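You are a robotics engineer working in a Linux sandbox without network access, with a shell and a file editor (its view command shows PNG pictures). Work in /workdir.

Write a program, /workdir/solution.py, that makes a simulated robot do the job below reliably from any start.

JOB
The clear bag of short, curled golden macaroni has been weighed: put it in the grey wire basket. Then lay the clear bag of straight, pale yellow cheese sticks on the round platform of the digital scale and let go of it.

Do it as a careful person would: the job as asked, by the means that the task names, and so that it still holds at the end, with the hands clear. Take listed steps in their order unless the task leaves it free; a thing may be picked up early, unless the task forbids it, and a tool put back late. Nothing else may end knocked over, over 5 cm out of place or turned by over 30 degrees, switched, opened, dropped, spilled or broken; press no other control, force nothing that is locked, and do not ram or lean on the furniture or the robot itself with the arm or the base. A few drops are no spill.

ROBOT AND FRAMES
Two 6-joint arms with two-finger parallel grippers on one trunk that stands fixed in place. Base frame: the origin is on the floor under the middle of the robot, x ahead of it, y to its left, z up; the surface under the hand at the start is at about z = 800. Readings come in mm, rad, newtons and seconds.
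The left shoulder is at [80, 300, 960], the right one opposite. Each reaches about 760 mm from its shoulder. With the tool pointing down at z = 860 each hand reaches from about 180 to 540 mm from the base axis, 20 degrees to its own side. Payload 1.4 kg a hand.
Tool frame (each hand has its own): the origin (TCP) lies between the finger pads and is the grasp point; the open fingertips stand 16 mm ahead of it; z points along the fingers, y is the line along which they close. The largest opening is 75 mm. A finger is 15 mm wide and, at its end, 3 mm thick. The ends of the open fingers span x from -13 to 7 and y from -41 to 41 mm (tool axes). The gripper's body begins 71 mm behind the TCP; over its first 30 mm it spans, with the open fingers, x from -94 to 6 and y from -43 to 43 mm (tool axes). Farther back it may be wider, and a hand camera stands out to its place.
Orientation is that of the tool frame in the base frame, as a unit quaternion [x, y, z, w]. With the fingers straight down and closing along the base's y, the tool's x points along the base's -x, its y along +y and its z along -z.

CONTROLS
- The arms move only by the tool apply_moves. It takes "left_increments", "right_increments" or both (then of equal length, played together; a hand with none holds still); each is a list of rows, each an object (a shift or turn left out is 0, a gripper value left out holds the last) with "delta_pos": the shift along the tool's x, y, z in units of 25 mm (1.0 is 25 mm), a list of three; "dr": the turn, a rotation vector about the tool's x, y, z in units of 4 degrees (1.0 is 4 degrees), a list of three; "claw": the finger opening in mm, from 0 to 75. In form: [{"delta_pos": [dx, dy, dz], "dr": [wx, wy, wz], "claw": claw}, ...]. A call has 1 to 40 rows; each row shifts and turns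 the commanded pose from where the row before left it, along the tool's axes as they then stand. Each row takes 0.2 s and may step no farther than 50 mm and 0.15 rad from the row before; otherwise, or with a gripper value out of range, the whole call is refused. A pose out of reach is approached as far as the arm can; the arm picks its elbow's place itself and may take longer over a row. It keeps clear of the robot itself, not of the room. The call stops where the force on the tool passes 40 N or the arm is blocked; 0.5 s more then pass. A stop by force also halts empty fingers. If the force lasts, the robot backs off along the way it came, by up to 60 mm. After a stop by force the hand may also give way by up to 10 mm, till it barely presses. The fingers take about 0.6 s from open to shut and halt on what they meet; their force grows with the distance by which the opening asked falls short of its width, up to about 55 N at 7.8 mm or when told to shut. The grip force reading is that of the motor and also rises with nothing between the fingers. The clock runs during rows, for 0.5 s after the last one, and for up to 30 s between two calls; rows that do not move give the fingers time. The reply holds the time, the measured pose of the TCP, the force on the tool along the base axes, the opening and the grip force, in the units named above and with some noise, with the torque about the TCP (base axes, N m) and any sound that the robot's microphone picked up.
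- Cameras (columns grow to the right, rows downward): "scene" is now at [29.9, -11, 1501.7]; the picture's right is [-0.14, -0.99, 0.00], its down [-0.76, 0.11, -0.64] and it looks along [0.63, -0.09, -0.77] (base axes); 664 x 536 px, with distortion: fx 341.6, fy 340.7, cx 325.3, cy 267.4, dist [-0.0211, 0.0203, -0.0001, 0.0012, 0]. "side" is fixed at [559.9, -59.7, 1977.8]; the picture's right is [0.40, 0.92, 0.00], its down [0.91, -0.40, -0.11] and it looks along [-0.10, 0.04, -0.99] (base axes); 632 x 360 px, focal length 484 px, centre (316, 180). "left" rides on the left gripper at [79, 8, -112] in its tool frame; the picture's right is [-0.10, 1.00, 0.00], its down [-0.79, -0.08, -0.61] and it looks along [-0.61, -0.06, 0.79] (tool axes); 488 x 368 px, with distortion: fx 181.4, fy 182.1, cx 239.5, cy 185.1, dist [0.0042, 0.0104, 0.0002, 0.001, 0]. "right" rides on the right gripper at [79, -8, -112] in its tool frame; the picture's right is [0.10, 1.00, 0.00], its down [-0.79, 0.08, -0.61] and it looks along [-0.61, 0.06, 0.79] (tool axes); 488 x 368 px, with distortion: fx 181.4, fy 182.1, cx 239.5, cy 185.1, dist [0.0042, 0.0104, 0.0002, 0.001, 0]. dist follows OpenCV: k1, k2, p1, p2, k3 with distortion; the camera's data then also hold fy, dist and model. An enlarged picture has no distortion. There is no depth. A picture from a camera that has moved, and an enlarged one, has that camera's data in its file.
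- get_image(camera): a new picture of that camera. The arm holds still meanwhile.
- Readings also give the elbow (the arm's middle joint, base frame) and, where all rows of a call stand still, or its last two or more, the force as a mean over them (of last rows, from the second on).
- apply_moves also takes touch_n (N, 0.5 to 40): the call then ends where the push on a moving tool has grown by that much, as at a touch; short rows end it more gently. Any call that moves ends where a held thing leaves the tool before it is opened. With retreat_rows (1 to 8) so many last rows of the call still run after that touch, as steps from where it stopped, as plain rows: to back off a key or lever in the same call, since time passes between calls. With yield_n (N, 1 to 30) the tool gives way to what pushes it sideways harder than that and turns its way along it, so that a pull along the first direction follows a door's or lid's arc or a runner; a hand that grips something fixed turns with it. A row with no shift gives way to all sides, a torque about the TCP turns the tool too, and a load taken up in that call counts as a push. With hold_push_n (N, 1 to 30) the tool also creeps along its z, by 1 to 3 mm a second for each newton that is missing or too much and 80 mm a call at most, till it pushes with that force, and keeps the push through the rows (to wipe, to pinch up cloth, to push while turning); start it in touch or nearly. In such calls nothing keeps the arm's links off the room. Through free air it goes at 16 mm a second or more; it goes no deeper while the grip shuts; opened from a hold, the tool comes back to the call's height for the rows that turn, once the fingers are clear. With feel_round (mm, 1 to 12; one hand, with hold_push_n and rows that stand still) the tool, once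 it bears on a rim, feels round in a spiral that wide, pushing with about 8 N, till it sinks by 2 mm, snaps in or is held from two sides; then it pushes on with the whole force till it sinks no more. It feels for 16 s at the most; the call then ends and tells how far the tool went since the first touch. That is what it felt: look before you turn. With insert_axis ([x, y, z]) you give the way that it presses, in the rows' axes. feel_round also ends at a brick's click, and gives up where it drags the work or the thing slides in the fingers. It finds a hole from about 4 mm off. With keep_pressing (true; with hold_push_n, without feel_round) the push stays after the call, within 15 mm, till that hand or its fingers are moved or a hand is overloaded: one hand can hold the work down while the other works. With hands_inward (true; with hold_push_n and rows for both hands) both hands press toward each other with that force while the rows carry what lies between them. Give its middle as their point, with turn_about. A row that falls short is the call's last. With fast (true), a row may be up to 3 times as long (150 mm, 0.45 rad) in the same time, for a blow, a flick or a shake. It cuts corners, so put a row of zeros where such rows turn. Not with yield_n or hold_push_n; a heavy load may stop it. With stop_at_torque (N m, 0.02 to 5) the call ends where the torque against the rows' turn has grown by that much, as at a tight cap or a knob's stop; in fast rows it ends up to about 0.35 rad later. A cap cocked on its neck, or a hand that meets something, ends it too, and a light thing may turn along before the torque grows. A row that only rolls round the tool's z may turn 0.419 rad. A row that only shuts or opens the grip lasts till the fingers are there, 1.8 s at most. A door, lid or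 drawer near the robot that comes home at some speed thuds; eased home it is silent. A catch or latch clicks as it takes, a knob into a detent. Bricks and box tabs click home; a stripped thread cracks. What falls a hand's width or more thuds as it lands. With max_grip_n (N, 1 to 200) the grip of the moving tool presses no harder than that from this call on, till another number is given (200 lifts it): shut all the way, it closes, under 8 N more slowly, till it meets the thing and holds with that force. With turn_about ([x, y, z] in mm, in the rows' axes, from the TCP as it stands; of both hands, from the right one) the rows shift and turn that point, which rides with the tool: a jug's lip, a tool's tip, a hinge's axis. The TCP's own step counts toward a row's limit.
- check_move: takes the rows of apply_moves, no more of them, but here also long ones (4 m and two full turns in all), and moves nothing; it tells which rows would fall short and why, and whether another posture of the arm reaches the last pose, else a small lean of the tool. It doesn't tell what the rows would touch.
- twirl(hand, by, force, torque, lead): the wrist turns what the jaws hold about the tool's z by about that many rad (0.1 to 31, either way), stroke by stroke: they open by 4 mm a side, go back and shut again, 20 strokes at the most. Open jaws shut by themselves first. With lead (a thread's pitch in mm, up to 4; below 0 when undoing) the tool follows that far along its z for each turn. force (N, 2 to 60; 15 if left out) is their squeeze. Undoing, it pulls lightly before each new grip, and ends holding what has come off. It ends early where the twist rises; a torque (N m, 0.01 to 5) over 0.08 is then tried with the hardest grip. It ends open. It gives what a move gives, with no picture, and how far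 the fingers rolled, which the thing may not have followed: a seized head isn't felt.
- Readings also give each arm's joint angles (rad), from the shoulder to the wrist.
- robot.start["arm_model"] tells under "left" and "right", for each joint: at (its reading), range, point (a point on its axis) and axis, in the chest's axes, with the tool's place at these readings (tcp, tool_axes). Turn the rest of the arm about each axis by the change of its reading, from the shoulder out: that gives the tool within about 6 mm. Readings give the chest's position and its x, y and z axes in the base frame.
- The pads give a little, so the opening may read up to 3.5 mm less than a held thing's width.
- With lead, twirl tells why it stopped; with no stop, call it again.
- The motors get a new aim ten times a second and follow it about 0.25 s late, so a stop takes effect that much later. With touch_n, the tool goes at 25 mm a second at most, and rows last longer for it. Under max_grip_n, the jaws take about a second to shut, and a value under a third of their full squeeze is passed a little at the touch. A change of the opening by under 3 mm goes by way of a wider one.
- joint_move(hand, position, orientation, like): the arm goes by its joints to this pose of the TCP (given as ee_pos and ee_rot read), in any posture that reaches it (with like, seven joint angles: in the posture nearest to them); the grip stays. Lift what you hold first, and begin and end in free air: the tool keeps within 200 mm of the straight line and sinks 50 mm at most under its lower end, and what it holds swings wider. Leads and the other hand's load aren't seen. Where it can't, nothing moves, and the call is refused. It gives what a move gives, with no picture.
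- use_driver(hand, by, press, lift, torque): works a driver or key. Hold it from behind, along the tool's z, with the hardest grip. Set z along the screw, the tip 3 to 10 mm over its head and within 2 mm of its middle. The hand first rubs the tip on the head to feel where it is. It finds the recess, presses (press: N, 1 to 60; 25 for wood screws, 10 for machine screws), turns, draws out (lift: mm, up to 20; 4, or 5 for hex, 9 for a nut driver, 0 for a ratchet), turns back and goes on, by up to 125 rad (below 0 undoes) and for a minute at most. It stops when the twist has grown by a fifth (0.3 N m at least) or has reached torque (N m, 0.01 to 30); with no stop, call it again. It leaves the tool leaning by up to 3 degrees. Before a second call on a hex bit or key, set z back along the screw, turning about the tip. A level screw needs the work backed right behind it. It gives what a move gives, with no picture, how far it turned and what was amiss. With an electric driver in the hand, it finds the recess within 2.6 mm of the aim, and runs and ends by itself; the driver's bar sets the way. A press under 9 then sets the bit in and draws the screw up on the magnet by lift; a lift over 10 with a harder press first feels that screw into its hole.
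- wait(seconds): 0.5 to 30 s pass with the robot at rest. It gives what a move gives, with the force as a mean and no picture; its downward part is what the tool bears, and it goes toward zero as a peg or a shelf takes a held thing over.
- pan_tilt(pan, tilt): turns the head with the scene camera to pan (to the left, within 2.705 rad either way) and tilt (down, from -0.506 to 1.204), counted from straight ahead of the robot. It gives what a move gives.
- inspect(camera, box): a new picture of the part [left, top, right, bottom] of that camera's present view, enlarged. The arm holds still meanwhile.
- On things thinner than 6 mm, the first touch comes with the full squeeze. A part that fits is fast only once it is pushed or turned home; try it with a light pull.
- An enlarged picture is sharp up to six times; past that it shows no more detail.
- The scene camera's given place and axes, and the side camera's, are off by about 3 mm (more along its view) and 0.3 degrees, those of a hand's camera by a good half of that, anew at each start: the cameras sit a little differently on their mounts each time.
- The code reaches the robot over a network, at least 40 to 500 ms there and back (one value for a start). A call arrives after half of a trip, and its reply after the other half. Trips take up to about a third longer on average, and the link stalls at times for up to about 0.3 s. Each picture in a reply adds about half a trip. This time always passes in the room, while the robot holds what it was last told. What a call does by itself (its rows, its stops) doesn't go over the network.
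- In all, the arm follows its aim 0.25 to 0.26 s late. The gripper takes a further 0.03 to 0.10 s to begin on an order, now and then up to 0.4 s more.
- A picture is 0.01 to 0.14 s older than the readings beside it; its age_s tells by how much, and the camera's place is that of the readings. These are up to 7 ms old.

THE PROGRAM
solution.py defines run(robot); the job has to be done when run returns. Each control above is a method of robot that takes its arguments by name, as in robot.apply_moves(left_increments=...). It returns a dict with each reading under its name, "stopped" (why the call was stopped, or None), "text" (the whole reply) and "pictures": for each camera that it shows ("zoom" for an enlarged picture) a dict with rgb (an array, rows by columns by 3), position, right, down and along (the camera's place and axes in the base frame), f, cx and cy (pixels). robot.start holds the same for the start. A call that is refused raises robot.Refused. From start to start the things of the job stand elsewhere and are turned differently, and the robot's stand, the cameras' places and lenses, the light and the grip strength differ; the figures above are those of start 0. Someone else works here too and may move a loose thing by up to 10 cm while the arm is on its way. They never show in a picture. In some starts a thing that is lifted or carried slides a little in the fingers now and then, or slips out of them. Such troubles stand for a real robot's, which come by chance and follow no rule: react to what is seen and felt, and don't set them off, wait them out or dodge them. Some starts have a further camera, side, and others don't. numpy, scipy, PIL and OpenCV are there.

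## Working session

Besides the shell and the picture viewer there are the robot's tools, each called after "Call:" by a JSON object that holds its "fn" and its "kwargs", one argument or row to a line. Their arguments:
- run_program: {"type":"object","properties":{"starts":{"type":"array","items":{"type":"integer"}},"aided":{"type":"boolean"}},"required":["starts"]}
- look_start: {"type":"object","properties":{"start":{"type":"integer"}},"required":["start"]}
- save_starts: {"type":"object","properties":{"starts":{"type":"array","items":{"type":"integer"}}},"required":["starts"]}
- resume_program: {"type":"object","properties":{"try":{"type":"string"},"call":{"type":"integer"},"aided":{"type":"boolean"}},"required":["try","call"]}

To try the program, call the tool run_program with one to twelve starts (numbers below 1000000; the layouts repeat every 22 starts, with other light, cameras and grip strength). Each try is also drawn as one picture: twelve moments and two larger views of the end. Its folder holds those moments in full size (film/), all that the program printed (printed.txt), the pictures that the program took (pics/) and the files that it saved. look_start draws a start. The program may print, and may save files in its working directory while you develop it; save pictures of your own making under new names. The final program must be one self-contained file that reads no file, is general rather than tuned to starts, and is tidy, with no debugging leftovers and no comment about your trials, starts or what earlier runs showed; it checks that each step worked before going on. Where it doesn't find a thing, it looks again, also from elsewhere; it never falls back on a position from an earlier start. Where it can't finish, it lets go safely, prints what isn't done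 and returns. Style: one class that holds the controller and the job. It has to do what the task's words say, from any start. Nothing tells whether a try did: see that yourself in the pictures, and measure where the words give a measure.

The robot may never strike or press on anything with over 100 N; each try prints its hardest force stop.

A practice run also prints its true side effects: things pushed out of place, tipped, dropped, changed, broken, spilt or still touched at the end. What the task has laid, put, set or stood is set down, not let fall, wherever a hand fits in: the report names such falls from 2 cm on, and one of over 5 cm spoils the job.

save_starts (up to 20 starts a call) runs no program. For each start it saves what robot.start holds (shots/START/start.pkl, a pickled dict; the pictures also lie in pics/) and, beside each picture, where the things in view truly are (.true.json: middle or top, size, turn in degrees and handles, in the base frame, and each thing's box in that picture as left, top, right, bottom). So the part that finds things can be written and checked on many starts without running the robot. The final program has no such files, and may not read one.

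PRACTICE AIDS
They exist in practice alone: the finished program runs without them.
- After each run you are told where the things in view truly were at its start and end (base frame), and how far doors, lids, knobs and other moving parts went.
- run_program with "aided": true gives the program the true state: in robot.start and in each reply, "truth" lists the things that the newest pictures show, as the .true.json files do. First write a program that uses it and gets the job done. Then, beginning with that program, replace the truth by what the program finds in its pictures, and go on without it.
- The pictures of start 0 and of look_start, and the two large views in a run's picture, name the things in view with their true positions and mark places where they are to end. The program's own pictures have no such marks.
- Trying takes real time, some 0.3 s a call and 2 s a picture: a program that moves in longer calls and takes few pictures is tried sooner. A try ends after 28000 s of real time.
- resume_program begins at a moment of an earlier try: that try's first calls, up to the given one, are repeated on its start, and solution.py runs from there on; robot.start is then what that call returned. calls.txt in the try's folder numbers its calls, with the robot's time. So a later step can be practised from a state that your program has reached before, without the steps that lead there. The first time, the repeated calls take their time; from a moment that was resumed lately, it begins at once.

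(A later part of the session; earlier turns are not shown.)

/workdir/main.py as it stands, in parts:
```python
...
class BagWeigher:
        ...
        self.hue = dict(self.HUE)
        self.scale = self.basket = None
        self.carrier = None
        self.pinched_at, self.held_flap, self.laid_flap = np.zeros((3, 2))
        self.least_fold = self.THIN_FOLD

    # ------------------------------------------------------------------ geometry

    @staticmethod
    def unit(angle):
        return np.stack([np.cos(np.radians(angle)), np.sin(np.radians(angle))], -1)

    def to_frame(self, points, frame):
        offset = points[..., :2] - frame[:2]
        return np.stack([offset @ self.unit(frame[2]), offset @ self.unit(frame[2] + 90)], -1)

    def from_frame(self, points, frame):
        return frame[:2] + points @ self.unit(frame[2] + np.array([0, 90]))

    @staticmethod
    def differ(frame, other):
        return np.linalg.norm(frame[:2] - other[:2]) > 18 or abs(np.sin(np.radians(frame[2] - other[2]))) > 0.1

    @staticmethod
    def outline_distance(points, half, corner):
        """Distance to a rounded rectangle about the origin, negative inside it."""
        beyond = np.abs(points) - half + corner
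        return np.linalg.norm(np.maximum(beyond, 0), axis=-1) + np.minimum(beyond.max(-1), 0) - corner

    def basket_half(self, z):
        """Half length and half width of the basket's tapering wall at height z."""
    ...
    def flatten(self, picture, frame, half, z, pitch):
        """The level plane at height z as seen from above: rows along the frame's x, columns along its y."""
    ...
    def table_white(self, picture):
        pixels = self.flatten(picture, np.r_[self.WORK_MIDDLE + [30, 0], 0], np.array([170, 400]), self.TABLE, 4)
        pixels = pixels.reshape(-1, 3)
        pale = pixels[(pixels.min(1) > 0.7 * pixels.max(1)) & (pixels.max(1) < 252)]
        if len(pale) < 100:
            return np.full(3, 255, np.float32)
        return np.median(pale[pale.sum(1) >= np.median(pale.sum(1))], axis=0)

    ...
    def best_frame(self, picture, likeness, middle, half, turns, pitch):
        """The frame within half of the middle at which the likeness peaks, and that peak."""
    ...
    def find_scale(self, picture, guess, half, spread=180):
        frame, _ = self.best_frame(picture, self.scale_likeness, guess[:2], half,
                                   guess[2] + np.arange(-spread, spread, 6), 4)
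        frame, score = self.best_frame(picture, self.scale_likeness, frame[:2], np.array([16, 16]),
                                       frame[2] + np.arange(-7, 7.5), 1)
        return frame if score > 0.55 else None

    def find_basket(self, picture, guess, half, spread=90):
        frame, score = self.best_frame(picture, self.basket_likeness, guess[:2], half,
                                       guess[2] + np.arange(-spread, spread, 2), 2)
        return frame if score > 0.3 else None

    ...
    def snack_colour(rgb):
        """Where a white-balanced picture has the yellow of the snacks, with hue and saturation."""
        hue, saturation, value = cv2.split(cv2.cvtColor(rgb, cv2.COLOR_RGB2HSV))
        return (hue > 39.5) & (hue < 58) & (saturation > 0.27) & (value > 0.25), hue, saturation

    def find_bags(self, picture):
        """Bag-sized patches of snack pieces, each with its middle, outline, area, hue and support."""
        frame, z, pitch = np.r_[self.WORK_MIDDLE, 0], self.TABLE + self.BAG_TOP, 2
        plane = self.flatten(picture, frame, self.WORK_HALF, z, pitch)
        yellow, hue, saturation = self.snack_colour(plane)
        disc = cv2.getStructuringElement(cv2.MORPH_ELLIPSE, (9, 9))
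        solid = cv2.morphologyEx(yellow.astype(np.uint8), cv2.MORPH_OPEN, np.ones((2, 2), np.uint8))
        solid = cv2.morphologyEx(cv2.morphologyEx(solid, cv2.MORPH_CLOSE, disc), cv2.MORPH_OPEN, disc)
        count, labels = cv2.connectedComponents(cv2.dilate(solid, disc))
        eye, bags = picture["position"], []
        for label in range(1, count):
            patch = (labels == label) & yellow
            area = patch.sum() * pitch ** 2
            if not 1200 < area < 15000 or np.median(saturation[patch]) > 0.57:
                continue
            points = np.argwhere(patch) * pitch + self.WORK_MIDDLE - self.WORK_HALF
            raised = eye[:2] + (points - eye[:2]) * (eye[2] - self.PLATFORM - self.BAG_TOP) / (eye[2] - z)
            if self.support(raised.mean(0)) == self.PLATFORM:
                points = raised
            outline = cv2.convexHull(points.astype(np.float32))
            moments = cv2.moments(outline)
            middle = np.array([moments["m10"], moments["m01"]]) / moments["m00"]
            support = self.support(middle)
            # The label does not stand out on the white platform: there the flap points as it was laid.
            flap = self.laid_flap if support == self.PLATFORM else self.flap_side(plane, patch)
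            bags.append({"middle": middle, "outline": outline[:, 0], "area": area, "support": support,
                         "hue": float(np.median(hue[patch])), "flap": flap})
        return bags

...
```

View /tmp/a.png

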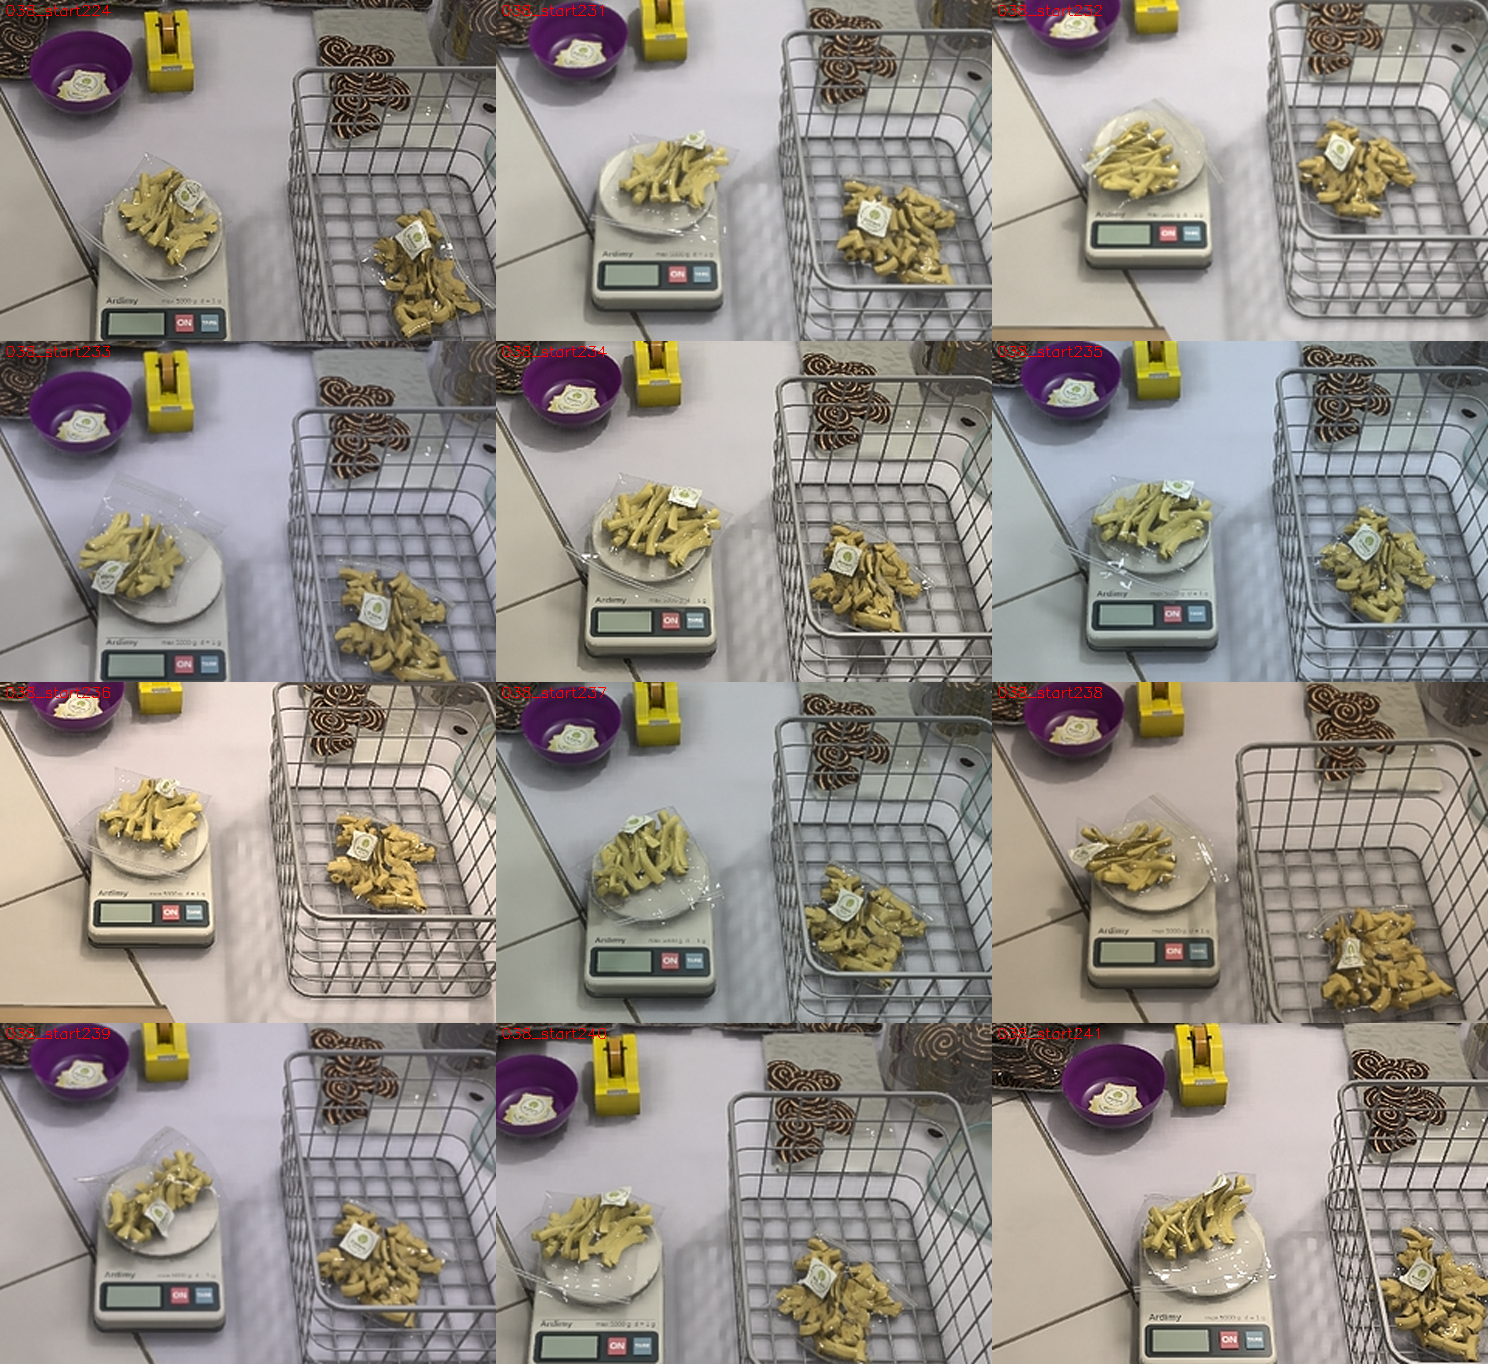

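Call:
{"fn": "resume_program", "kwargs": {
  "try": "037_start224",
  "call": 2,
  "aided": false
}}

```text
start 224: the program ran to its end; ended at 243 s after 155 calls; force stops 0; side effects: none; picture: runs/039_start224/film.png
truly, at the start (base frame, mm): macaroni snack bag middle [515.0, 9.0, 851.0], turned -90.0 degrees; delivery basket middle [460.0, -230.0, 875.0], turned 0.0 degrees; cheese stick bag middle [503.0, 233.0, 813.0], turned 52.0 degrees; round scale platform middle [500.0, 0.0, 831.0], turned -90.0 degrees; tare key middle [400.0, -42.0, 826.0], slid to -0.0 (shut 0.0, open 2.0); power key middle [400.0, -19.0, 826.0], slid to -0.0 (shut 0.0, open 2.0); digital scale middle [470.0, 0.0, 814.0], turned -90.0 degrees; spiral cracker middle [661.0, -215.0, 816.0], turned -80.0 degrees; spiral cracker middle [683.0, -212.0, 823.0], turned 29.0 degrees; see-through lid middle [613.0, -441.0, 806.0], turned -42.0 degrees; spiral cracker middle [708.0, -261.0, 816.0], turned -5.0 degrees; spiral cracker middle [712.0, -235.0, 821.0], turned -20.0 degrees; spiral cracker middle [712.0, -211.0, 816.0], turned 10.0 degrees; cracker crumb middle [695.0, -376.0, 803.0], turned -90.0 degrees; spiral cracker middle [736.0, -229.0, 827.0], turned 5.0 degrees; zip bag bundle middle [747.0, -259.0, 806.0], turned -91.0 degrees
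truly, at the end (base frame, mm): macaroni snack bag middle [460.0, -181.0, 822.0]; delivery basket middle [474.0, -166.0, 875.0], turned 0.0 degrees; cheese stick bag middle [512.0, 8.0, 854.0]; round scale platform middle [501.0, 2.0, 831.0], turned -89.0 degrees; bucket lid middle [522.0, -622.0, 981.0], turned -90.0 degrees; round flowered jar middle [519.0, -618.0, 886.0], turned 110.0 degrees; see-through lid middle [613.0, -441.0, 806.0], turned -42.0 degrees
truly, parts that move: tare key slides from 0 (shut) to 2 (open) mm: -0 at the start, -0 to -0 on the way, -0 at the end; power key slides from 0 (shut) to 2 (open) mm: -0 at the start, -0 to -0 on the way, -0 at the end; tape roll turns from 0 (shut) to 360 (open) degrees: 0 at the start, 0 to 0 on the way, 0 at the end; second bag cabinet drawer slides from 0 (shut) to 455 (open) mm: 0 at the start, 0 to 0 on the way, 0 at the end
Done: the macaroni bag is in the basket and the cheese stick bag lies on the scale.
```

```bash
cd /workdir && cat > rep.py <<'E'
import sys,glob,json,os,pickle,numpy as np,cv2
from PIL import Image
from main import BagWeigher as B
np.set_printoptions(precision=1,suppress=True,linewidth=160)
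class R: pass
r=R(); r.start=pickle.load(open('shots/4/start.pkl','rb'))
j=B(r)
def load(f):
    p={k:np.array(v) if isinstance(v,list) else v for k,v in json.load(open(f[:-3]+'json')).items()}
    p['rgb']=cv2.GaussianBlur(np.array(Image.open(f).convert('RGB')).astype(np.float32),(0,0),.6); return p
fs=sorted(glob.glob(f'runs/{sys.argv[1]}/pics/*_zoom.png')); w=j.table_white(load(fs[0])); tiles=[]
for f in fs[:int(sys.argv[2])]:
    p=load(f); raw=p['rgb'].astype(np.uint8); p['rgb']/=w
    fr,_=j.best_frame(p,j.scale_likeness,j.WORK_MIDDLE,j.WORK_HALF-80,np.arange(-180,180,6),4)
    fr,sc=j.best_frame(p,j.scale_likeness,fr[:2],np.array([16,16]),fr[2]+np.arange(-7,7.5),1)
    b=j.find_basket(p,np.r_[j.WORK_MIDDLE,0],j.WORK_HALF-100)
    if j.scale is None: j.scale,j.basket=fr,b
    print(os.path.basename(f),fr,round(float(sc),2),b,[(g['middle'],int(g['area']),round(g['hue'],1),g['support']) for g in j.find_bags(p)])
    t=cv2.resize(raw,(400,323)); cv2.putText(t,os.path.basename(f),(4,14),0,.5,(255,0,0)); tiles.append(t)
while len(tiles)%4: tiles.append(tiles[0]*0)
Image.fromarray(np.vstack([np.hstack(tiles[i:i+4]) for i in range(0,len(tiles),4)])).save('/tmp/b.png')
E
python rep.py 038_start238 16
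```

```text
011_zoom.png [555.  -2.   0.] 0.89 [ 464.6 -191.8    2. ] [(array([563.7,   5.3]), 11184, 44.9, 836.0), (array([583.3, 167.8]), 7232, 49.4, 800.0)]
015_zoom.png [555.  -2.   0.] 0.84 [596.5 420.1  26. ] [(array([564.4,   5.7]), 9400, 44.7, 836.0), (array([583.6, 167.7]), 7200, 49.0, 800.0)]
057_zoom.png [556.  -2.   0.] 0.85 [ 464.6 -191.8    2. ] [(array([545.6,   2.9]), 10372, 44.9, 836.0), (array([583. , 167.8]), 7224, 49.5, 800.0)]
062_zoom.png [556.  -2.   0.] 0.82 [596.5 420.1  26. ] [(array([546.7,   3. ]), 8372, 44.7, 836.0), (array([583.5, 167.8]), 7208, 49.0, 800.0)]
065_zoom.png [556.  -2.   0.] 0.85 [ 464.6 -191.8    2. ] [(array([545.6,   2.9]), 10356, 44.9, 836.0), (array([583.4, 168. ]), 7216, 49.5, 800.0)]
107_zoom.png [556.  -2.   0.] 0.85 [ 464.6 -191.8    2. ] []
108_zoom.png [556.  -2.   0.] 0.86 [ 464.6 -191.8    2. ] []
112_zoom.png [557.  -1.   0.] 0.86 [543.1 443.  -64. ] []
115_zoom.png [555.  -3.   0.] 0.86 [ 464.6 -191.8    2. ] [(array([541.2,  61.3]), 14008, 45.6, 800.0)]
120_zoom.png [556.  -0.   1.] 0.82 [596.5 420.1  26. ] []
123_zoom.png [557.  -2.   0.] 0.85 [ 464.6 -191.8    2. ] []
124_zoom.png [556.  -2.   0.] 0.86 [ 464.6 -191.8    2. ] []
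127_zoom.png [557.  -1.   0.] 0.86 [543.1 443.  -64. ] []
130_zoom.png [555.  -3.   0.] 0.86 [ 464.6 -191.8    2. ] [(array([541.2,  61.3]), 13864, 45.6, 800.0)]
148_zoom.png [557.  -0.   1.] 0.9 [ 464.6 -191.8    2. ] [(array([586.2, 141.8]), 4264, 49.2, 800.0), (array([ 621.6, -309.3]), 7044, 44.0, 800.0)]
168_zoom.png [557.  -1.   0.] 0.89 [ 464.6 -191.8    2. ] [(array([ 454.7, -217.1]), 8520, 44.8, 805.0), (array([583.3, 168. ]), 7212, 49.5, 800.0)]
```

View /tmp/b.png

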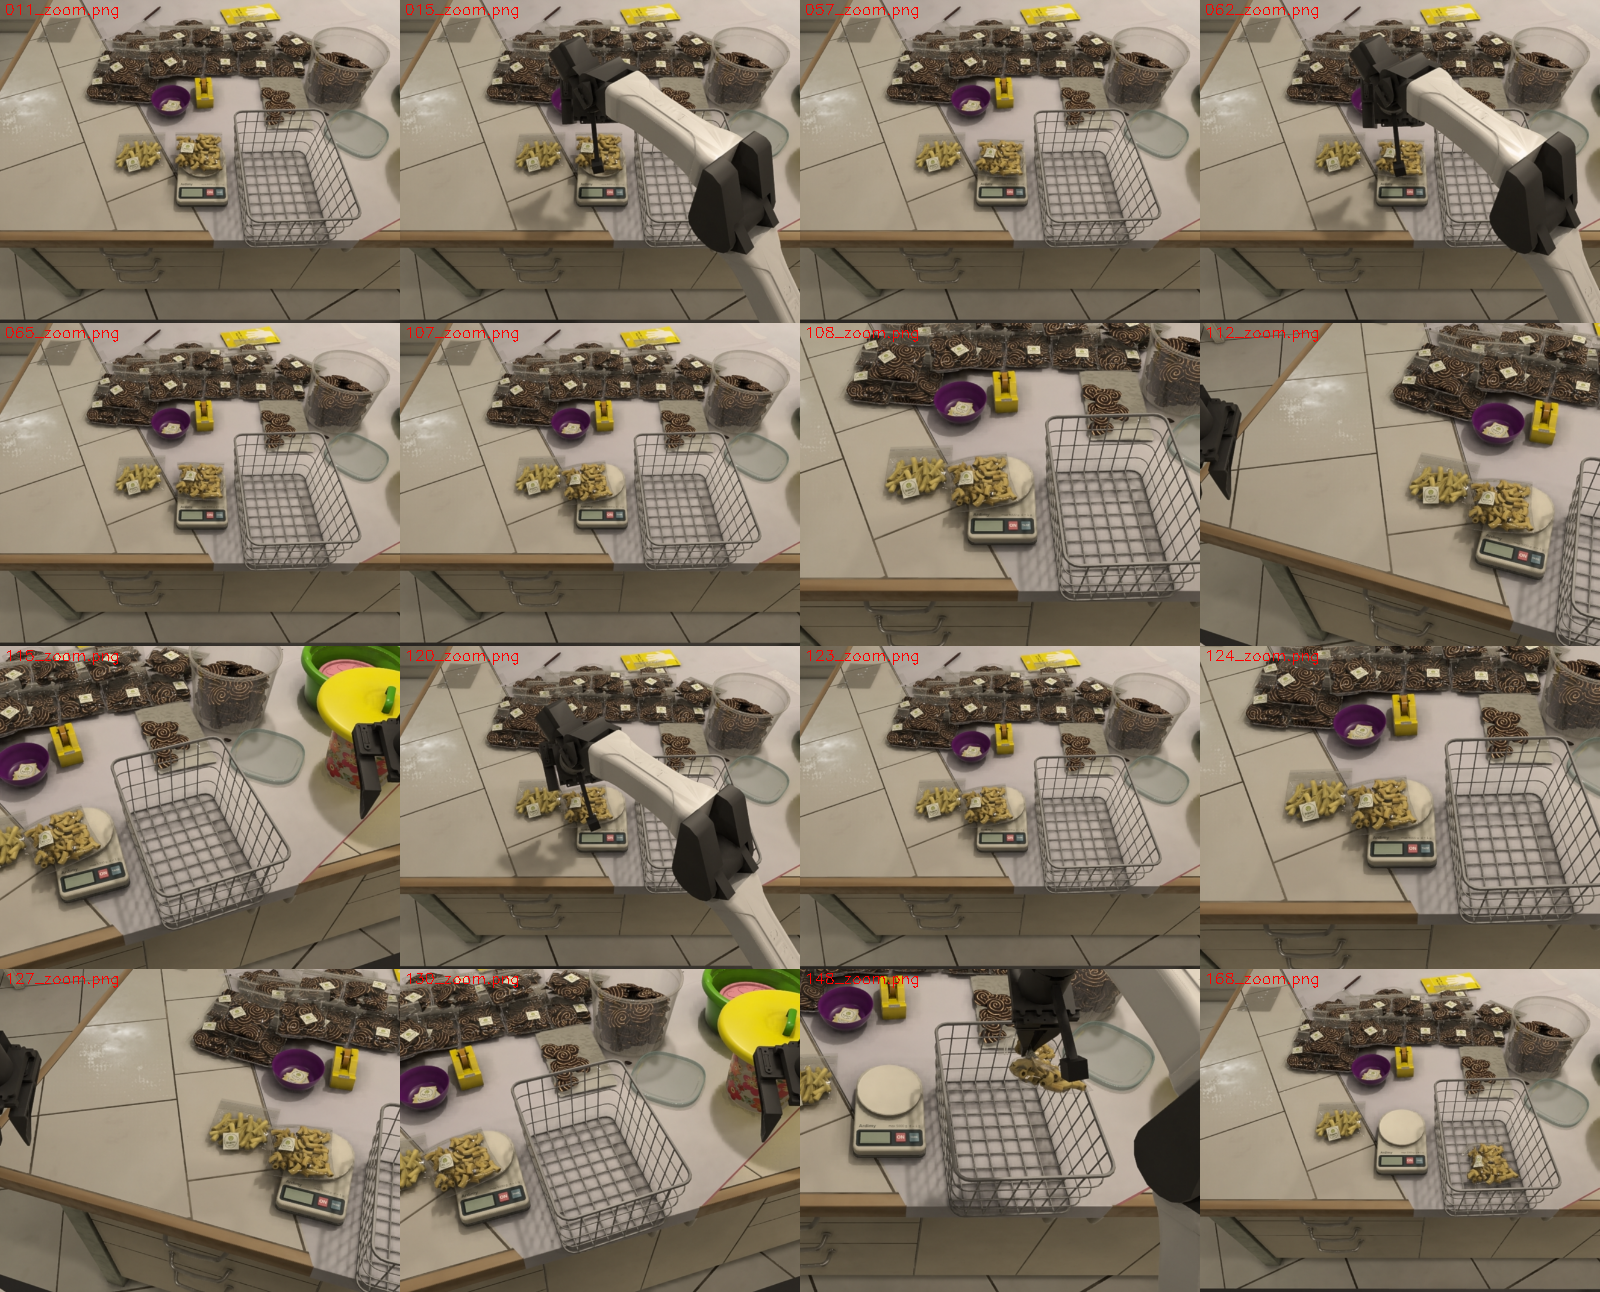

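```bash
cd /workdir && cmp main.py solution.py && echo same; ls runs | tail -3; cat ends.py; ls runs/039_start224/pics | grep zoom.png | tr '\n' ' '
```

```text
same
038_start240
038_start241
039_start224
import sys,glob,json,numpy as np,cv2,os
from PIL import Image
T=[]
for d in sorted(sum([glob.glob(f'runs/{p}*') for p in sys.argv[1:]],[])):
    f=sorted(glob.glob(d+'/pics/*_zoom.png'))[-1]; p=json.load(open(f[:-3]+'json')); im=np.array(Image.open(f).convert('RGB'))
    K=np.array([[p['f'],0,p['cx']],[0,p['f'],p['cy']],[0,0,1]])@np.array([p['right'],p['down'],p['along']])
    u,v,w=K@(np.array([560,-90,850.])-p['position']); u=int(u/w);v=int(v/w)
    im=cv2.resize(np.pad(im,((200,200),(200,200),(0,0)))[v+90:v+310,u+40:u+360],None,fx=1.55,fy=1.55,interpolation=cv2.INTER_CUBIC)
    cv2.putText(im,os.path.basename(d),(5,15),0,0.5,(255,0,0),1); T.append(im)
while len(T)%3: T.append(np.zeros_like(T[0]))
Image.fromarray(np.vstack([np.hstack(T[i:i+3]) for i in range(0,len(T),3)])).save('/tmp/a.png')
013_zoom.png 017_zoom.png 019_zoom.png 023_zoom.png 064_zoom.png 103_zoom.png 107_zoom.png 125_zoom.png 144_zoom.png 145_zoom.png 149_zoom.png 167_zoom.png 187_zoom.png 
```

```bash
cd /workdir && cat > sizes.py <<'E'
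import sys,glob,json,os,pickle,numpy as np,cv2
from PIL import Image
from multiprocessing import Pool
from main import BagWeigher as B
def load(f):
    p={k:np.array(v) if isinstance(v,list) else v for k,v in json.load(open(f[:-3]+'json')).items()}
    p['rgb']=cv2.GaussianBlur(np.array(Image.open(f).convert('RGB')).astype(np.float32),(0,0),.6); return p
def one(d):
    j=B.__new__(B); out=[]
    fs=sorted(glob.glob(d+'/pics/*_zoom.png')); w=j.table_white(load(fs[0]))
    for f in fs:
        p=load(f); p['rgb']/=w
        plane=j.flatten(p,np.r_[j.WORK_MIDDLE,0],j.WORK_HALF,816,2)
        yellow,hue,sat=j.snack_colour(plane)
        disc=cv2.getStructuringElement(cv2.MORPH_ELLIPSE,(9,9))
        solid=cv2.morphologyEx(yellow.astype(np.uint8),cv2.MORPH_OPEN,np.ones((2,2),np.uint8))
        solid=cv2.morphologyEx(cv2.morphologyEx(solid,cv2.MORPH_CLOSE,disc),cv2.MORPH_OPEN,disc)
        n,lab=cv2.connectedComponents(cv2.dilate(solid,disc))
        for l in range(1,n):
            patch=(lab==l)&yellow; a=patch.sum()*4
            if a<1200 or np.median(sat[patch])>.57: continue
            pts=np.argwhere(patch)*2.
            out.append((f[5:].replace('/pics',''),a,np.sqrt(np.linalg.eigvalsh(np.cov(pts.T))[1]),np.median(hue[patch]),*(pts.mean(0)+j.WORK_MIDDLE-j.WORK_HALF)))
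    return out
if __name__=='__main__':
    ds=sum([sorted(glob.glob(f'runs/{p}_*')) for p in ('023','033','037','038','039')],[])
    res=sum(Pool(4).map(one,ds),[])
    A=np.array([r[1:3] for r in res]); print(len(res),np.percentile(A,[50,90,97,99,100],axis=0).round(1))
    for r in sorted(res,key=lambda r:-r[2])[:22]: print(r[0],np.round(r[1:],1))
    print()
    for r in sorted(res,key=lambda r:-r[1])[:16]: print(r[0],np.round(r[1:],1))
E
OMP_NUM_THREADS=1 python sizes.py; python ends.py 039
```

```text
957 [[ 7744.     31.9]
 [10616.     34.5]
 [10913.3    37.7]
 [11322.6    51. ]
 [17920.     72.9]]
038_start238/120_zoom.png [15912.     72.9    46.4   574.     93.7]
038_start238/127_zoom.png [17872.     72.3    46.4   574.5    88.8]
038_start238/112_zoom.png [17840.     72.2    46.4   574.7    88.8]
038_start238/107_zoom.png [17760.     71.7    46.3   573.2    88.7]
038_start238/108_zoom.png [17876.     71.7    46.4   573.3    88.8]
038_start238/124_zoom.png [17864.     71.6    46.4   573.3    88.7]
038_start238/123_zoom.png [17920.     71.3    46.2   573.3    88.6]
033_start129/034_zoom.png [8020.    52.6   44.4  672.9 -313.2]
038_start238/130_zoom.png [13864.     51.2    45.6   568.6    60. ]
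038_start238/115_zoom.png [14008.     51.2    45.6   568.8    60.2]
033_start125/033_zoom.png [7100.    50.9   44.8  688.2 -314.9]
038_start237/034_zoom.png [8200.    49.2   45.1  697.9 -304.9]
033_start128/077_zoom.png [7008.    47.8   44.5  622.4 -270.6]
037_start221/034_zoom.png [7784.    47.4   44.2  689.6 -388.5]
023_start119/114_zoom.png [4800.    47.1   44.8  708.5 -396.9]
033_start124/031_zoom.png [5844.    46.5   44.1  675.6 -318.2]
037_start228/079_zoom.png [7048.    46.4   43.5  706.9 -308.9]
037_start220/043_zoom.png [5032.    45.8   44.7  663.8 -194.2]
023_start118/140_zoom.png [4032.    45.7   48.6  615.5   11.4]
033_start123/030_zoom.png [6776.    44.7   44.4  664.8 -324.4]
038_start233/033_zoom.png [8172.    44.1   44.3  624.  -325.4]
023_start121/069_zoom.png [5536.    43.7   44.2  718.3 -314.6]

038_start238/123_zoom.png [17920.     71.3    46.2   573.3    88.6]
038_start238/108_zoom.png [17876.     71.7    46.4   573.3    88.8]
038_start238/127_zoom.png [17872.     72.3    46.4   574.5    88.8]
038_start238/124_zoom.png [17864.     71.6    46.4   573.3    88.7]
038_start238/112_zoom.png [17840.     72.2    46.4   574.7    88.8]
038_start238/107_zoom.png [17760.     71.7    46.3   573.2    88.7]
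038_start238/120_zoom.png [15912.     72.9    46.4   574.     93.7]
038_start238/115_zoom.png [14008.     51.2    45.6   568.8    60.2]
038_start238/130_zoom.png [13864.     51.2    45.6   568.6    60. ]
038_start241/035_zoom.png [11336.     38.5    44.5   610.4  -422.3]
033_start135/009_zoom.png [11312.     35.2    45.4   590.7    54.2]
033_start135/013_zoom.png [11280.     35.1    45.1   590.9    54. ]
037_start220/018_zoom.png [11252.     35.     45.6   585.     56.4]
037_start230/011_zoom.png [11244.     34.8    45.4   634.9    59.7]
037_start220/011_zoom.png [11228.     35.     45.7   585.1    56.5]
037_start230/018_zoom.png [11204.     34.8    45.4   634.8    59.8]
```

View /tmp/a.png

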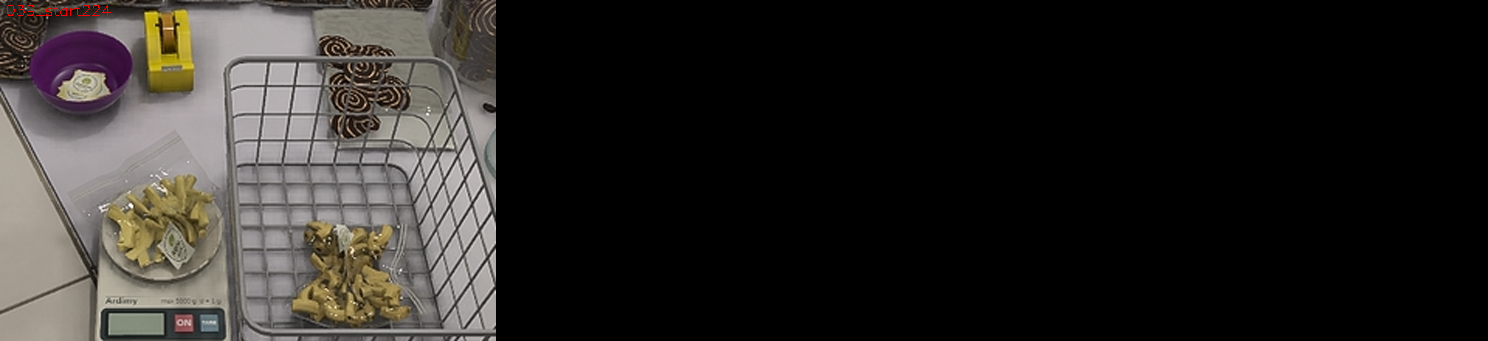

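```bash
cd /workdir && cp main.py main_v7.py && python - <<'E'
s=open('main.py').read()
old=s[s.index('        eye, bags = picture["position"], []'):s.index('            points = np.argwhere(patch) * pitch + self.WORK_MIDDLE')]
new='''        patches = [(labels == label) & yellow for label in range(1, count)]
        patches = [part for patch in patches
                   if 1200 < patch.sum() * pitch ** 2 < 24000 and np.median(saturation[patch]) < 0.57
                   for part in self.single_bags(patch, hue, pitch)]
        eye, bags = picture["position"], []
        for patch in patches:
'''
s=s.replace(old,new)
s=s.replace('''            bags.append({"middle": middle, "outline": outline[:, 0], "area": area, "support": support,
''','''            bags.append({"middle": middle, "outline": outline[:, 0], "area": len(points), "support": support,
''')
s=s.replace('''    @staticmethod
    def flap_side(''','''    @staticmethod
    def single_bags(patch, hue, pitch):
        """The patch itself or, if it is too long for one bag, its two parts on either side of the change in hue."""
        variances, axes = np.linalg.eigh(np.cov(np.argwhere(patch).T * pitch))
        if variances[1] < 45 ** 2:
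            return [patch]
        along = np.tensordot(axes[:, 1], np.indices(patch.shape), 1)
        order = along[patch].argsort()
        contrast = np.abs(np.cumsum(hue[patch][order] - hue[patch].mean()))
        margin = len(order) // 5
        cut = along[patch][order[margin + contrast[margin:-margin].argmax()]]
        return [patch & (along < cut), patch & (along >= cut)]

    @staticmethod
    def flap_side(''')
open('main.py','w').write(s)
E
sed -n '/def find_bags/,/def flap_side/p' main.py; awk 'length>120' main.py | wc -l; python rep.py 038_start238 16
cat > same.py <<'E'
import glob,numpy as np
from multiprocessing import Pool
from sizes import load
import main,main_v7
def one(d):
    js=[m.BagWeigher.__new__(m.BagWeigher) for m in (main,main_v7)]
    fs=sorted(glob.glob(d+'/pics/*_zoom.png')); j=js[0]; p=load(fs[0]); w=j.table_white(p); p['rgb']/=w
    s=j.find_scale(p,np.r_[j.WORK_MIDDLE,0],j.WORK_HALF-80); b=j.find_basket(p,np.r_[j.WORK_MIDDLE,0],j.WORK_HALF-100)
    for j in js: j.scale,j.basket,j.laid_flap=s,b,np.zeros(2)
    out=[]
    for f in fs:
        p=load(f); p['rgb']/=w
        a,c=[[tuple(g['middle'].round()) for g in j.find_bags(p)] for j in js]
        if a!=c: out.append((f[5:],round(p['f']),len(a),len(c)))
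    return len(fs),out
if __name__=='__main__':
    res=Pool(4).map(one,sum([sorted(glob.glob(f'runs/{p}_*')) for p in ('023','033','037','038','039')],[]))
    print(sum(r[0] for r in res),'pictures; differ:'); [print(o) for r in res for o in r[1]]
E
OMP_NUM_THREADS=1 python same.py
```

```text
    def find_bags(self, picture):
        """Bag-sized patches of snack pieces, each with its middle, outline, area, hue and support."""
        frame, z, pitch = np.r_[self.WORK_MIDDLE, 0], self.TABLE + self.BAG_TOP, 2
        plane = self.flatten(picture, frame, self.WORK_HALF, z, pitch)
        yellow, hue, saturation = self.snack_colour(plane)
        disc = cv2.getStructuringElement(cv2.MORPH_ELLIPSE, (9, 9))
        solid = cv2.morphologyEx(yellow.astype(np.uint8), cv2.MORPH_OPEN, np.ones((2, 2), np.uint8))
        solid = cv2.morphologyEx(cv2.morphologyEx(solid, cv2.MORPH_CLOSE, disc), cv2.MORPH_OPEN, disc)
        count, labels = cv2.connectedComponents(cv2.dilate(solid, disc))
        patches = [(labels == label) & yellow for label in range(1, count)]
        patches = [part for patch in patches
                   if 1200 < patch.sum() * pitch ** 2 < 24000 and np.median(saturation[patch]) < 0.57
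                   for part in self.single_bags(patch, hue, pitch)]
        eye, bags = picture["position"], []
        for patch in patches:
            points = np.argwhere(patch) * pitch + self.WORK_MIDDLE - self.WORK_HALF
            raised = eye[:2] + (points - eye[:2]) * (eye[2] - self.PLATFORM - self.BAG_TOP) / (eye[2] - z)
            if self.support(raised.mean(0)) == self.PLATFORM:
                points = raised
            outline = cv2.convexHull(points.astype(np.float32))
            moments = cv2.moments(outline)
            middle = np.array([moments["m10"], moments["m01"]]) / moments["m00"]
            support = self.support(middle)
            # The label does not stand out on the white platform: there the flap points as it was laid.
            flap = self.laid_flap if support == self.PLATFORM else self.flap_side(plane, patch)
            bags.append({"middle": middle, "outline": outline[:, 0], "area": len(points), "support": support,
                         "hue": float(np.median(hue[patch])), "flap": flap})
        return bags

    @staticmethod
    def single_bags(patch, hue, pitch):
        """The patch itself or, if it is too long for one bag, its two parts on either side of the change in hue."""
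        variances, axes = np.linalg.eigh(np.cov(np.argwhere(patch).T * pitch))
        if variances[1] < 45 ** 2:
            return [patch]
        along = np.tensordot(axes[:, 1], np.indices(patch.shape), 1)
        order = along[patch].argsort()
        contrast = np.abs(np.cumsum(hue[patch][order] - hue[patch].mean()))
        margin = len(order) // 5
        cut = along[patch][order[margin + contrast[margin:-margin].argmax()]]
        return [patch & (along < cut), patch & (along >= cut)]

    @staticmethod
    def flap_side(plane, patch):
0
011_zoom.png [555.  -2.   0.] 0.89 [ 464.6 -191.8    2. ] [(array([563.7,   5.3]), 2796, 44.9, 836.0), (array([583.3, 167.8]), 1808, 49.4, 800.0)]
015_zoom.png [555.  -2.   0.] 0.84 [596.5 420.1  26. ] [(array([564.4,   5.7]), 2350, 44.7, 836.0), (array([583.6, 167.7]), 1800, 49.0, 800.0)]
057_zoom.png [556.  -2.   0.] 0.85 [ 464.6 -191.8    2. ] [(array([545.6,   2.9]), 2593, 44.9, 836.0), (array([583. , 167.8]), 1806, 49.5, 800.0)]
062_zoom.png [556.  -2.   0.] 0.82 [596.5 420.1  26. ] [(array([546.7,   3. ]), 2093, 44.7, 836.0), (array([583.5, 167.8]), 1802, 49.0, 800.0)]
065_zoom.png [556.  -2.   0.] 0.85 [ 464.6 -191.8    2. ] [(array([545.6,   2.9]), 2589, 44.9, 836.0), (array([583.4, 168. ]), 1804, 49.5, 800.0)]
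107_zoom.png [556.  -2.   0.] 0.85 [ 464.6 -191.8    2. ] [(array([539.3,  39.6]), 2656, 44.9, 836.0), (array([583.2, 167.9]), 1784, 49.4, 800.0)]
108_zoom.png [556.  -2.   0.] 0.86 [ 464.6 -191.8    2. ] [(array([539.1,  39.5]), 2669, 45.0, 836.0), (array([582.7, 168.1]), 1800, 49.4, 800.0)]
112_zoom.png [557.  -1.   0.] 0.86 [543.1 443.  -64. ] [(array([540. ,  40.1]), 2665, 45.1, 836.0), (array([584.6, 168.6]), 1795, 49.5, 800.0)]
115_zoom.png [555.  -3.   0.] 0.86 [ 464.6 -191.8    2. ] [(array([537.8,  37.8]), 2677, 45.0, 836.0), (array([583.6, 134.7]), 825, 49.4, 800.0)]
120_zoom.png [556.  -0.   1.] 0.82 [596.5 420.1  26. ] [(array([539.4,  39.8]), 2238, 44.8, 836.0), (array([583., 168.]), 1740, 48.7, 800.0)]
123_zoom.png [557.  -2.   0.] 0.85 [ 464.6 -191.8    2. ] [(array([539.4,  40.3]), 2708, 45.0, 836.0), (array([583.6, 168.5]), 1772, 49.4, 800.0)]
124_zoom.png [556.  -2.   0.] 0.86 [ 464.6 -191.8    2. ] [(array([539.3,  39.4]), 2666, 45.1, 836.0), (array([582.7, 167.9]), 1800, 49.5, 800.0)]
127_zoom.png [557.  -1.   0.] 0.86 [543.1 443.  -64. ] [(array([540. ,  40.2]), 2664, 45.0, 836.0), (array([584.2, 168.6]), 1804, 49.4, 800.0)]
130_zoom.png [555.  -3.   0.] 0.86 [ 464.6 -191.8    2. ] [(array([537.8,  37.8]), 2641, 45.0, 836.0), (array([583.5, 134.6]), 825, 49.5, 800.0)]
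148_zoom.png [557.  -0.   1.] 0.9 [ 464.6 -191.8    2. ] [(array([586.2, 141.8]), 1066, 49.2, 800.0), (array([ 621.6, -309.3]), 1761, 44.0, 800.0)]
168_zoom.png [557.  -1.   0.] 0.89 [ 464.6 -191.8    2. ] [(array([ 454.7, -217.1]), 2130, 44.8, 805.0), (array([583.3, 168. ]), 1803, 49.5, 800.0)]
501 pictures; differ:
('023_start118/pics/140_zoom.png', 818, 3, 2)
('023_start119/pics/114_zoom.png', 797, 2, 1)
('033_start124/pics/031_zoom.png', 787, 2, 1)
('033_start125/pics/033_zoom.png', 791, 2, 1)
('033_start128/pics/077_zoom.png', 760, 3, 2)
('033_start129/pics/034_zoom.png', 790, 2, 1)
('037_start220/pics/043_zoom.png', 769, 2, 1)
('037_start221/pics/034_zoom.png', 790, 2, 1)
('037_start228/pics/079_zoom.png', 792, 2, 1)
('038_start237/pics/034_zoom.png', 794, 2, 1)
('038_start238/pics/107_zoom.png', 540, 2, 0)
('038_start238/pics/108_zoom.png', 729, 2, 0)
('038_start238/pics/112_zoom.png', 719, 2, 0)
('038_start238/pics/115_zoom.png', 717, 2, 1)
('038_start238/pics/120_zoom.png', 540, 2, 0)
('038_start238/pics/123_zoom.png', 540, 2, 0)
('038_start238/pics/124_zoom.png', 729, 2, 0)
('038_start238/pics/127_zoom.png', 719, 2, 0)
('038_start238/pics/130_zoom.png', 720, 2, 1)
```

```bash
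cd /workdir && cp main.py solution.py && sed -n 83,88p runs/038_start238/calls.txt
```

```text
83 139.1 s get_image
84 140.2 s apply_moves
85 144.7 s apply_moves
86 144.9 s inspect
87 147.2 s inspect
88 148.8 s pan_tilt
```

Call:
{"fn": "resume_program", "kwargs": {
  "try": "038_start238",
  "call": 85,
  "aided": false
}}

```text
start 238: the program ran to its end; ended at 279 s after 84 calls; force stops 0; side effects: none; picture: runs/040_start238/film.png
truly, at the start (base frame, mm): macaroni snack bag middle [565.0, 9.0, 851.0], turned -90.0 degrees; delivery basket middle [461.0, -189.0, 875.0], turned -178.0 degrees; cheese stick bag middle [599.0, 168.0, 813.0], turned -87.0 degrees; round scale platform middle [550.0, 0.0, 831.0], turned -90.0 degrees; tare key middle [450.0, -42.0, 826.0], slid to -0.0 (shut 0.0, open 2.0); power key middle [450.0, -19.0, 826.0], slid to -0.0 (shut 0.0, open 2.0); digital scale middle [520.0, 0.0, 814.0], turned -90.0 degrees; spiral cracker middle [711.0, -215.0, 816.0], turned -80.0 degrees; spiral cracker middle [733.0, -212.0, 823.0], turned 29.0 degrees; see-through lid middle [663.0, -441.0, 806.0], turned -42.0 degrees; spiral cracker middle [758.0, -261.0, 816.0], turned -5.0 degrees; spiral cracker middle [762.0, -235.0, 821.0], turned -20.0 degrees; spiral cracker middle [762.0, -211.0, 816.0], turned 10.0 degrees; spiral cracker middle [786.0, -229.0, 827.0], turned 5.0 degrees; zip bag bundle middle [797.0, -259.0, 806.0], turned -91.0 degrees; spiral cracker middle [771.0, -397.0, 878.0], turned -118.0 degrees
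truly, at the end (base frame, mm): macaroni snack bag middle [461.0, -209.0, 820.0]; delivery basket middle [461.0, -189.0, 875.0], turned -178.0 degrees; cheese stick bag middle [556.0, 12.0, 847.0]; round scale platform middle [551.0, 0.0, 831.0], turned -94.0 degrees; bucket lid middle [572.0, -622.0, 981.0], turned -90.0 degrees; round flowered jar middle [569.0, -618.0, 886.0], turned 110.0 degrees; see-through lid middle [663.0, -441.0, 806.0], turned -42.0 degrees
truly, parts that move: tare key slides from 0 (shut) to 2 (open) mm: -0 at the start, -0 to -0 on the way, -0 at the end; power key slides from 0 (shut) to 2 (open) mm: -0 at the start, -0 to -0 on the way, -0 at the end; tape roll turns from 0 (shut) to 360 (open) degrees: 0 at the start, 0 to 0 on the way, 0 at the end; second bag cabinet drawer slides from 0 (shut) to 455 (open) mm: 0 at the start, 0 to 0 on the way, 0 at the end
Done: the macaroni bag is in the basket and the cheese stick bag lies on the scale.
```

```bash
cd /workdir && cmp main.py solution.py && echo same && ls runs | tail -3
```

```text
same
038_start241
039_start224
040_start238
```

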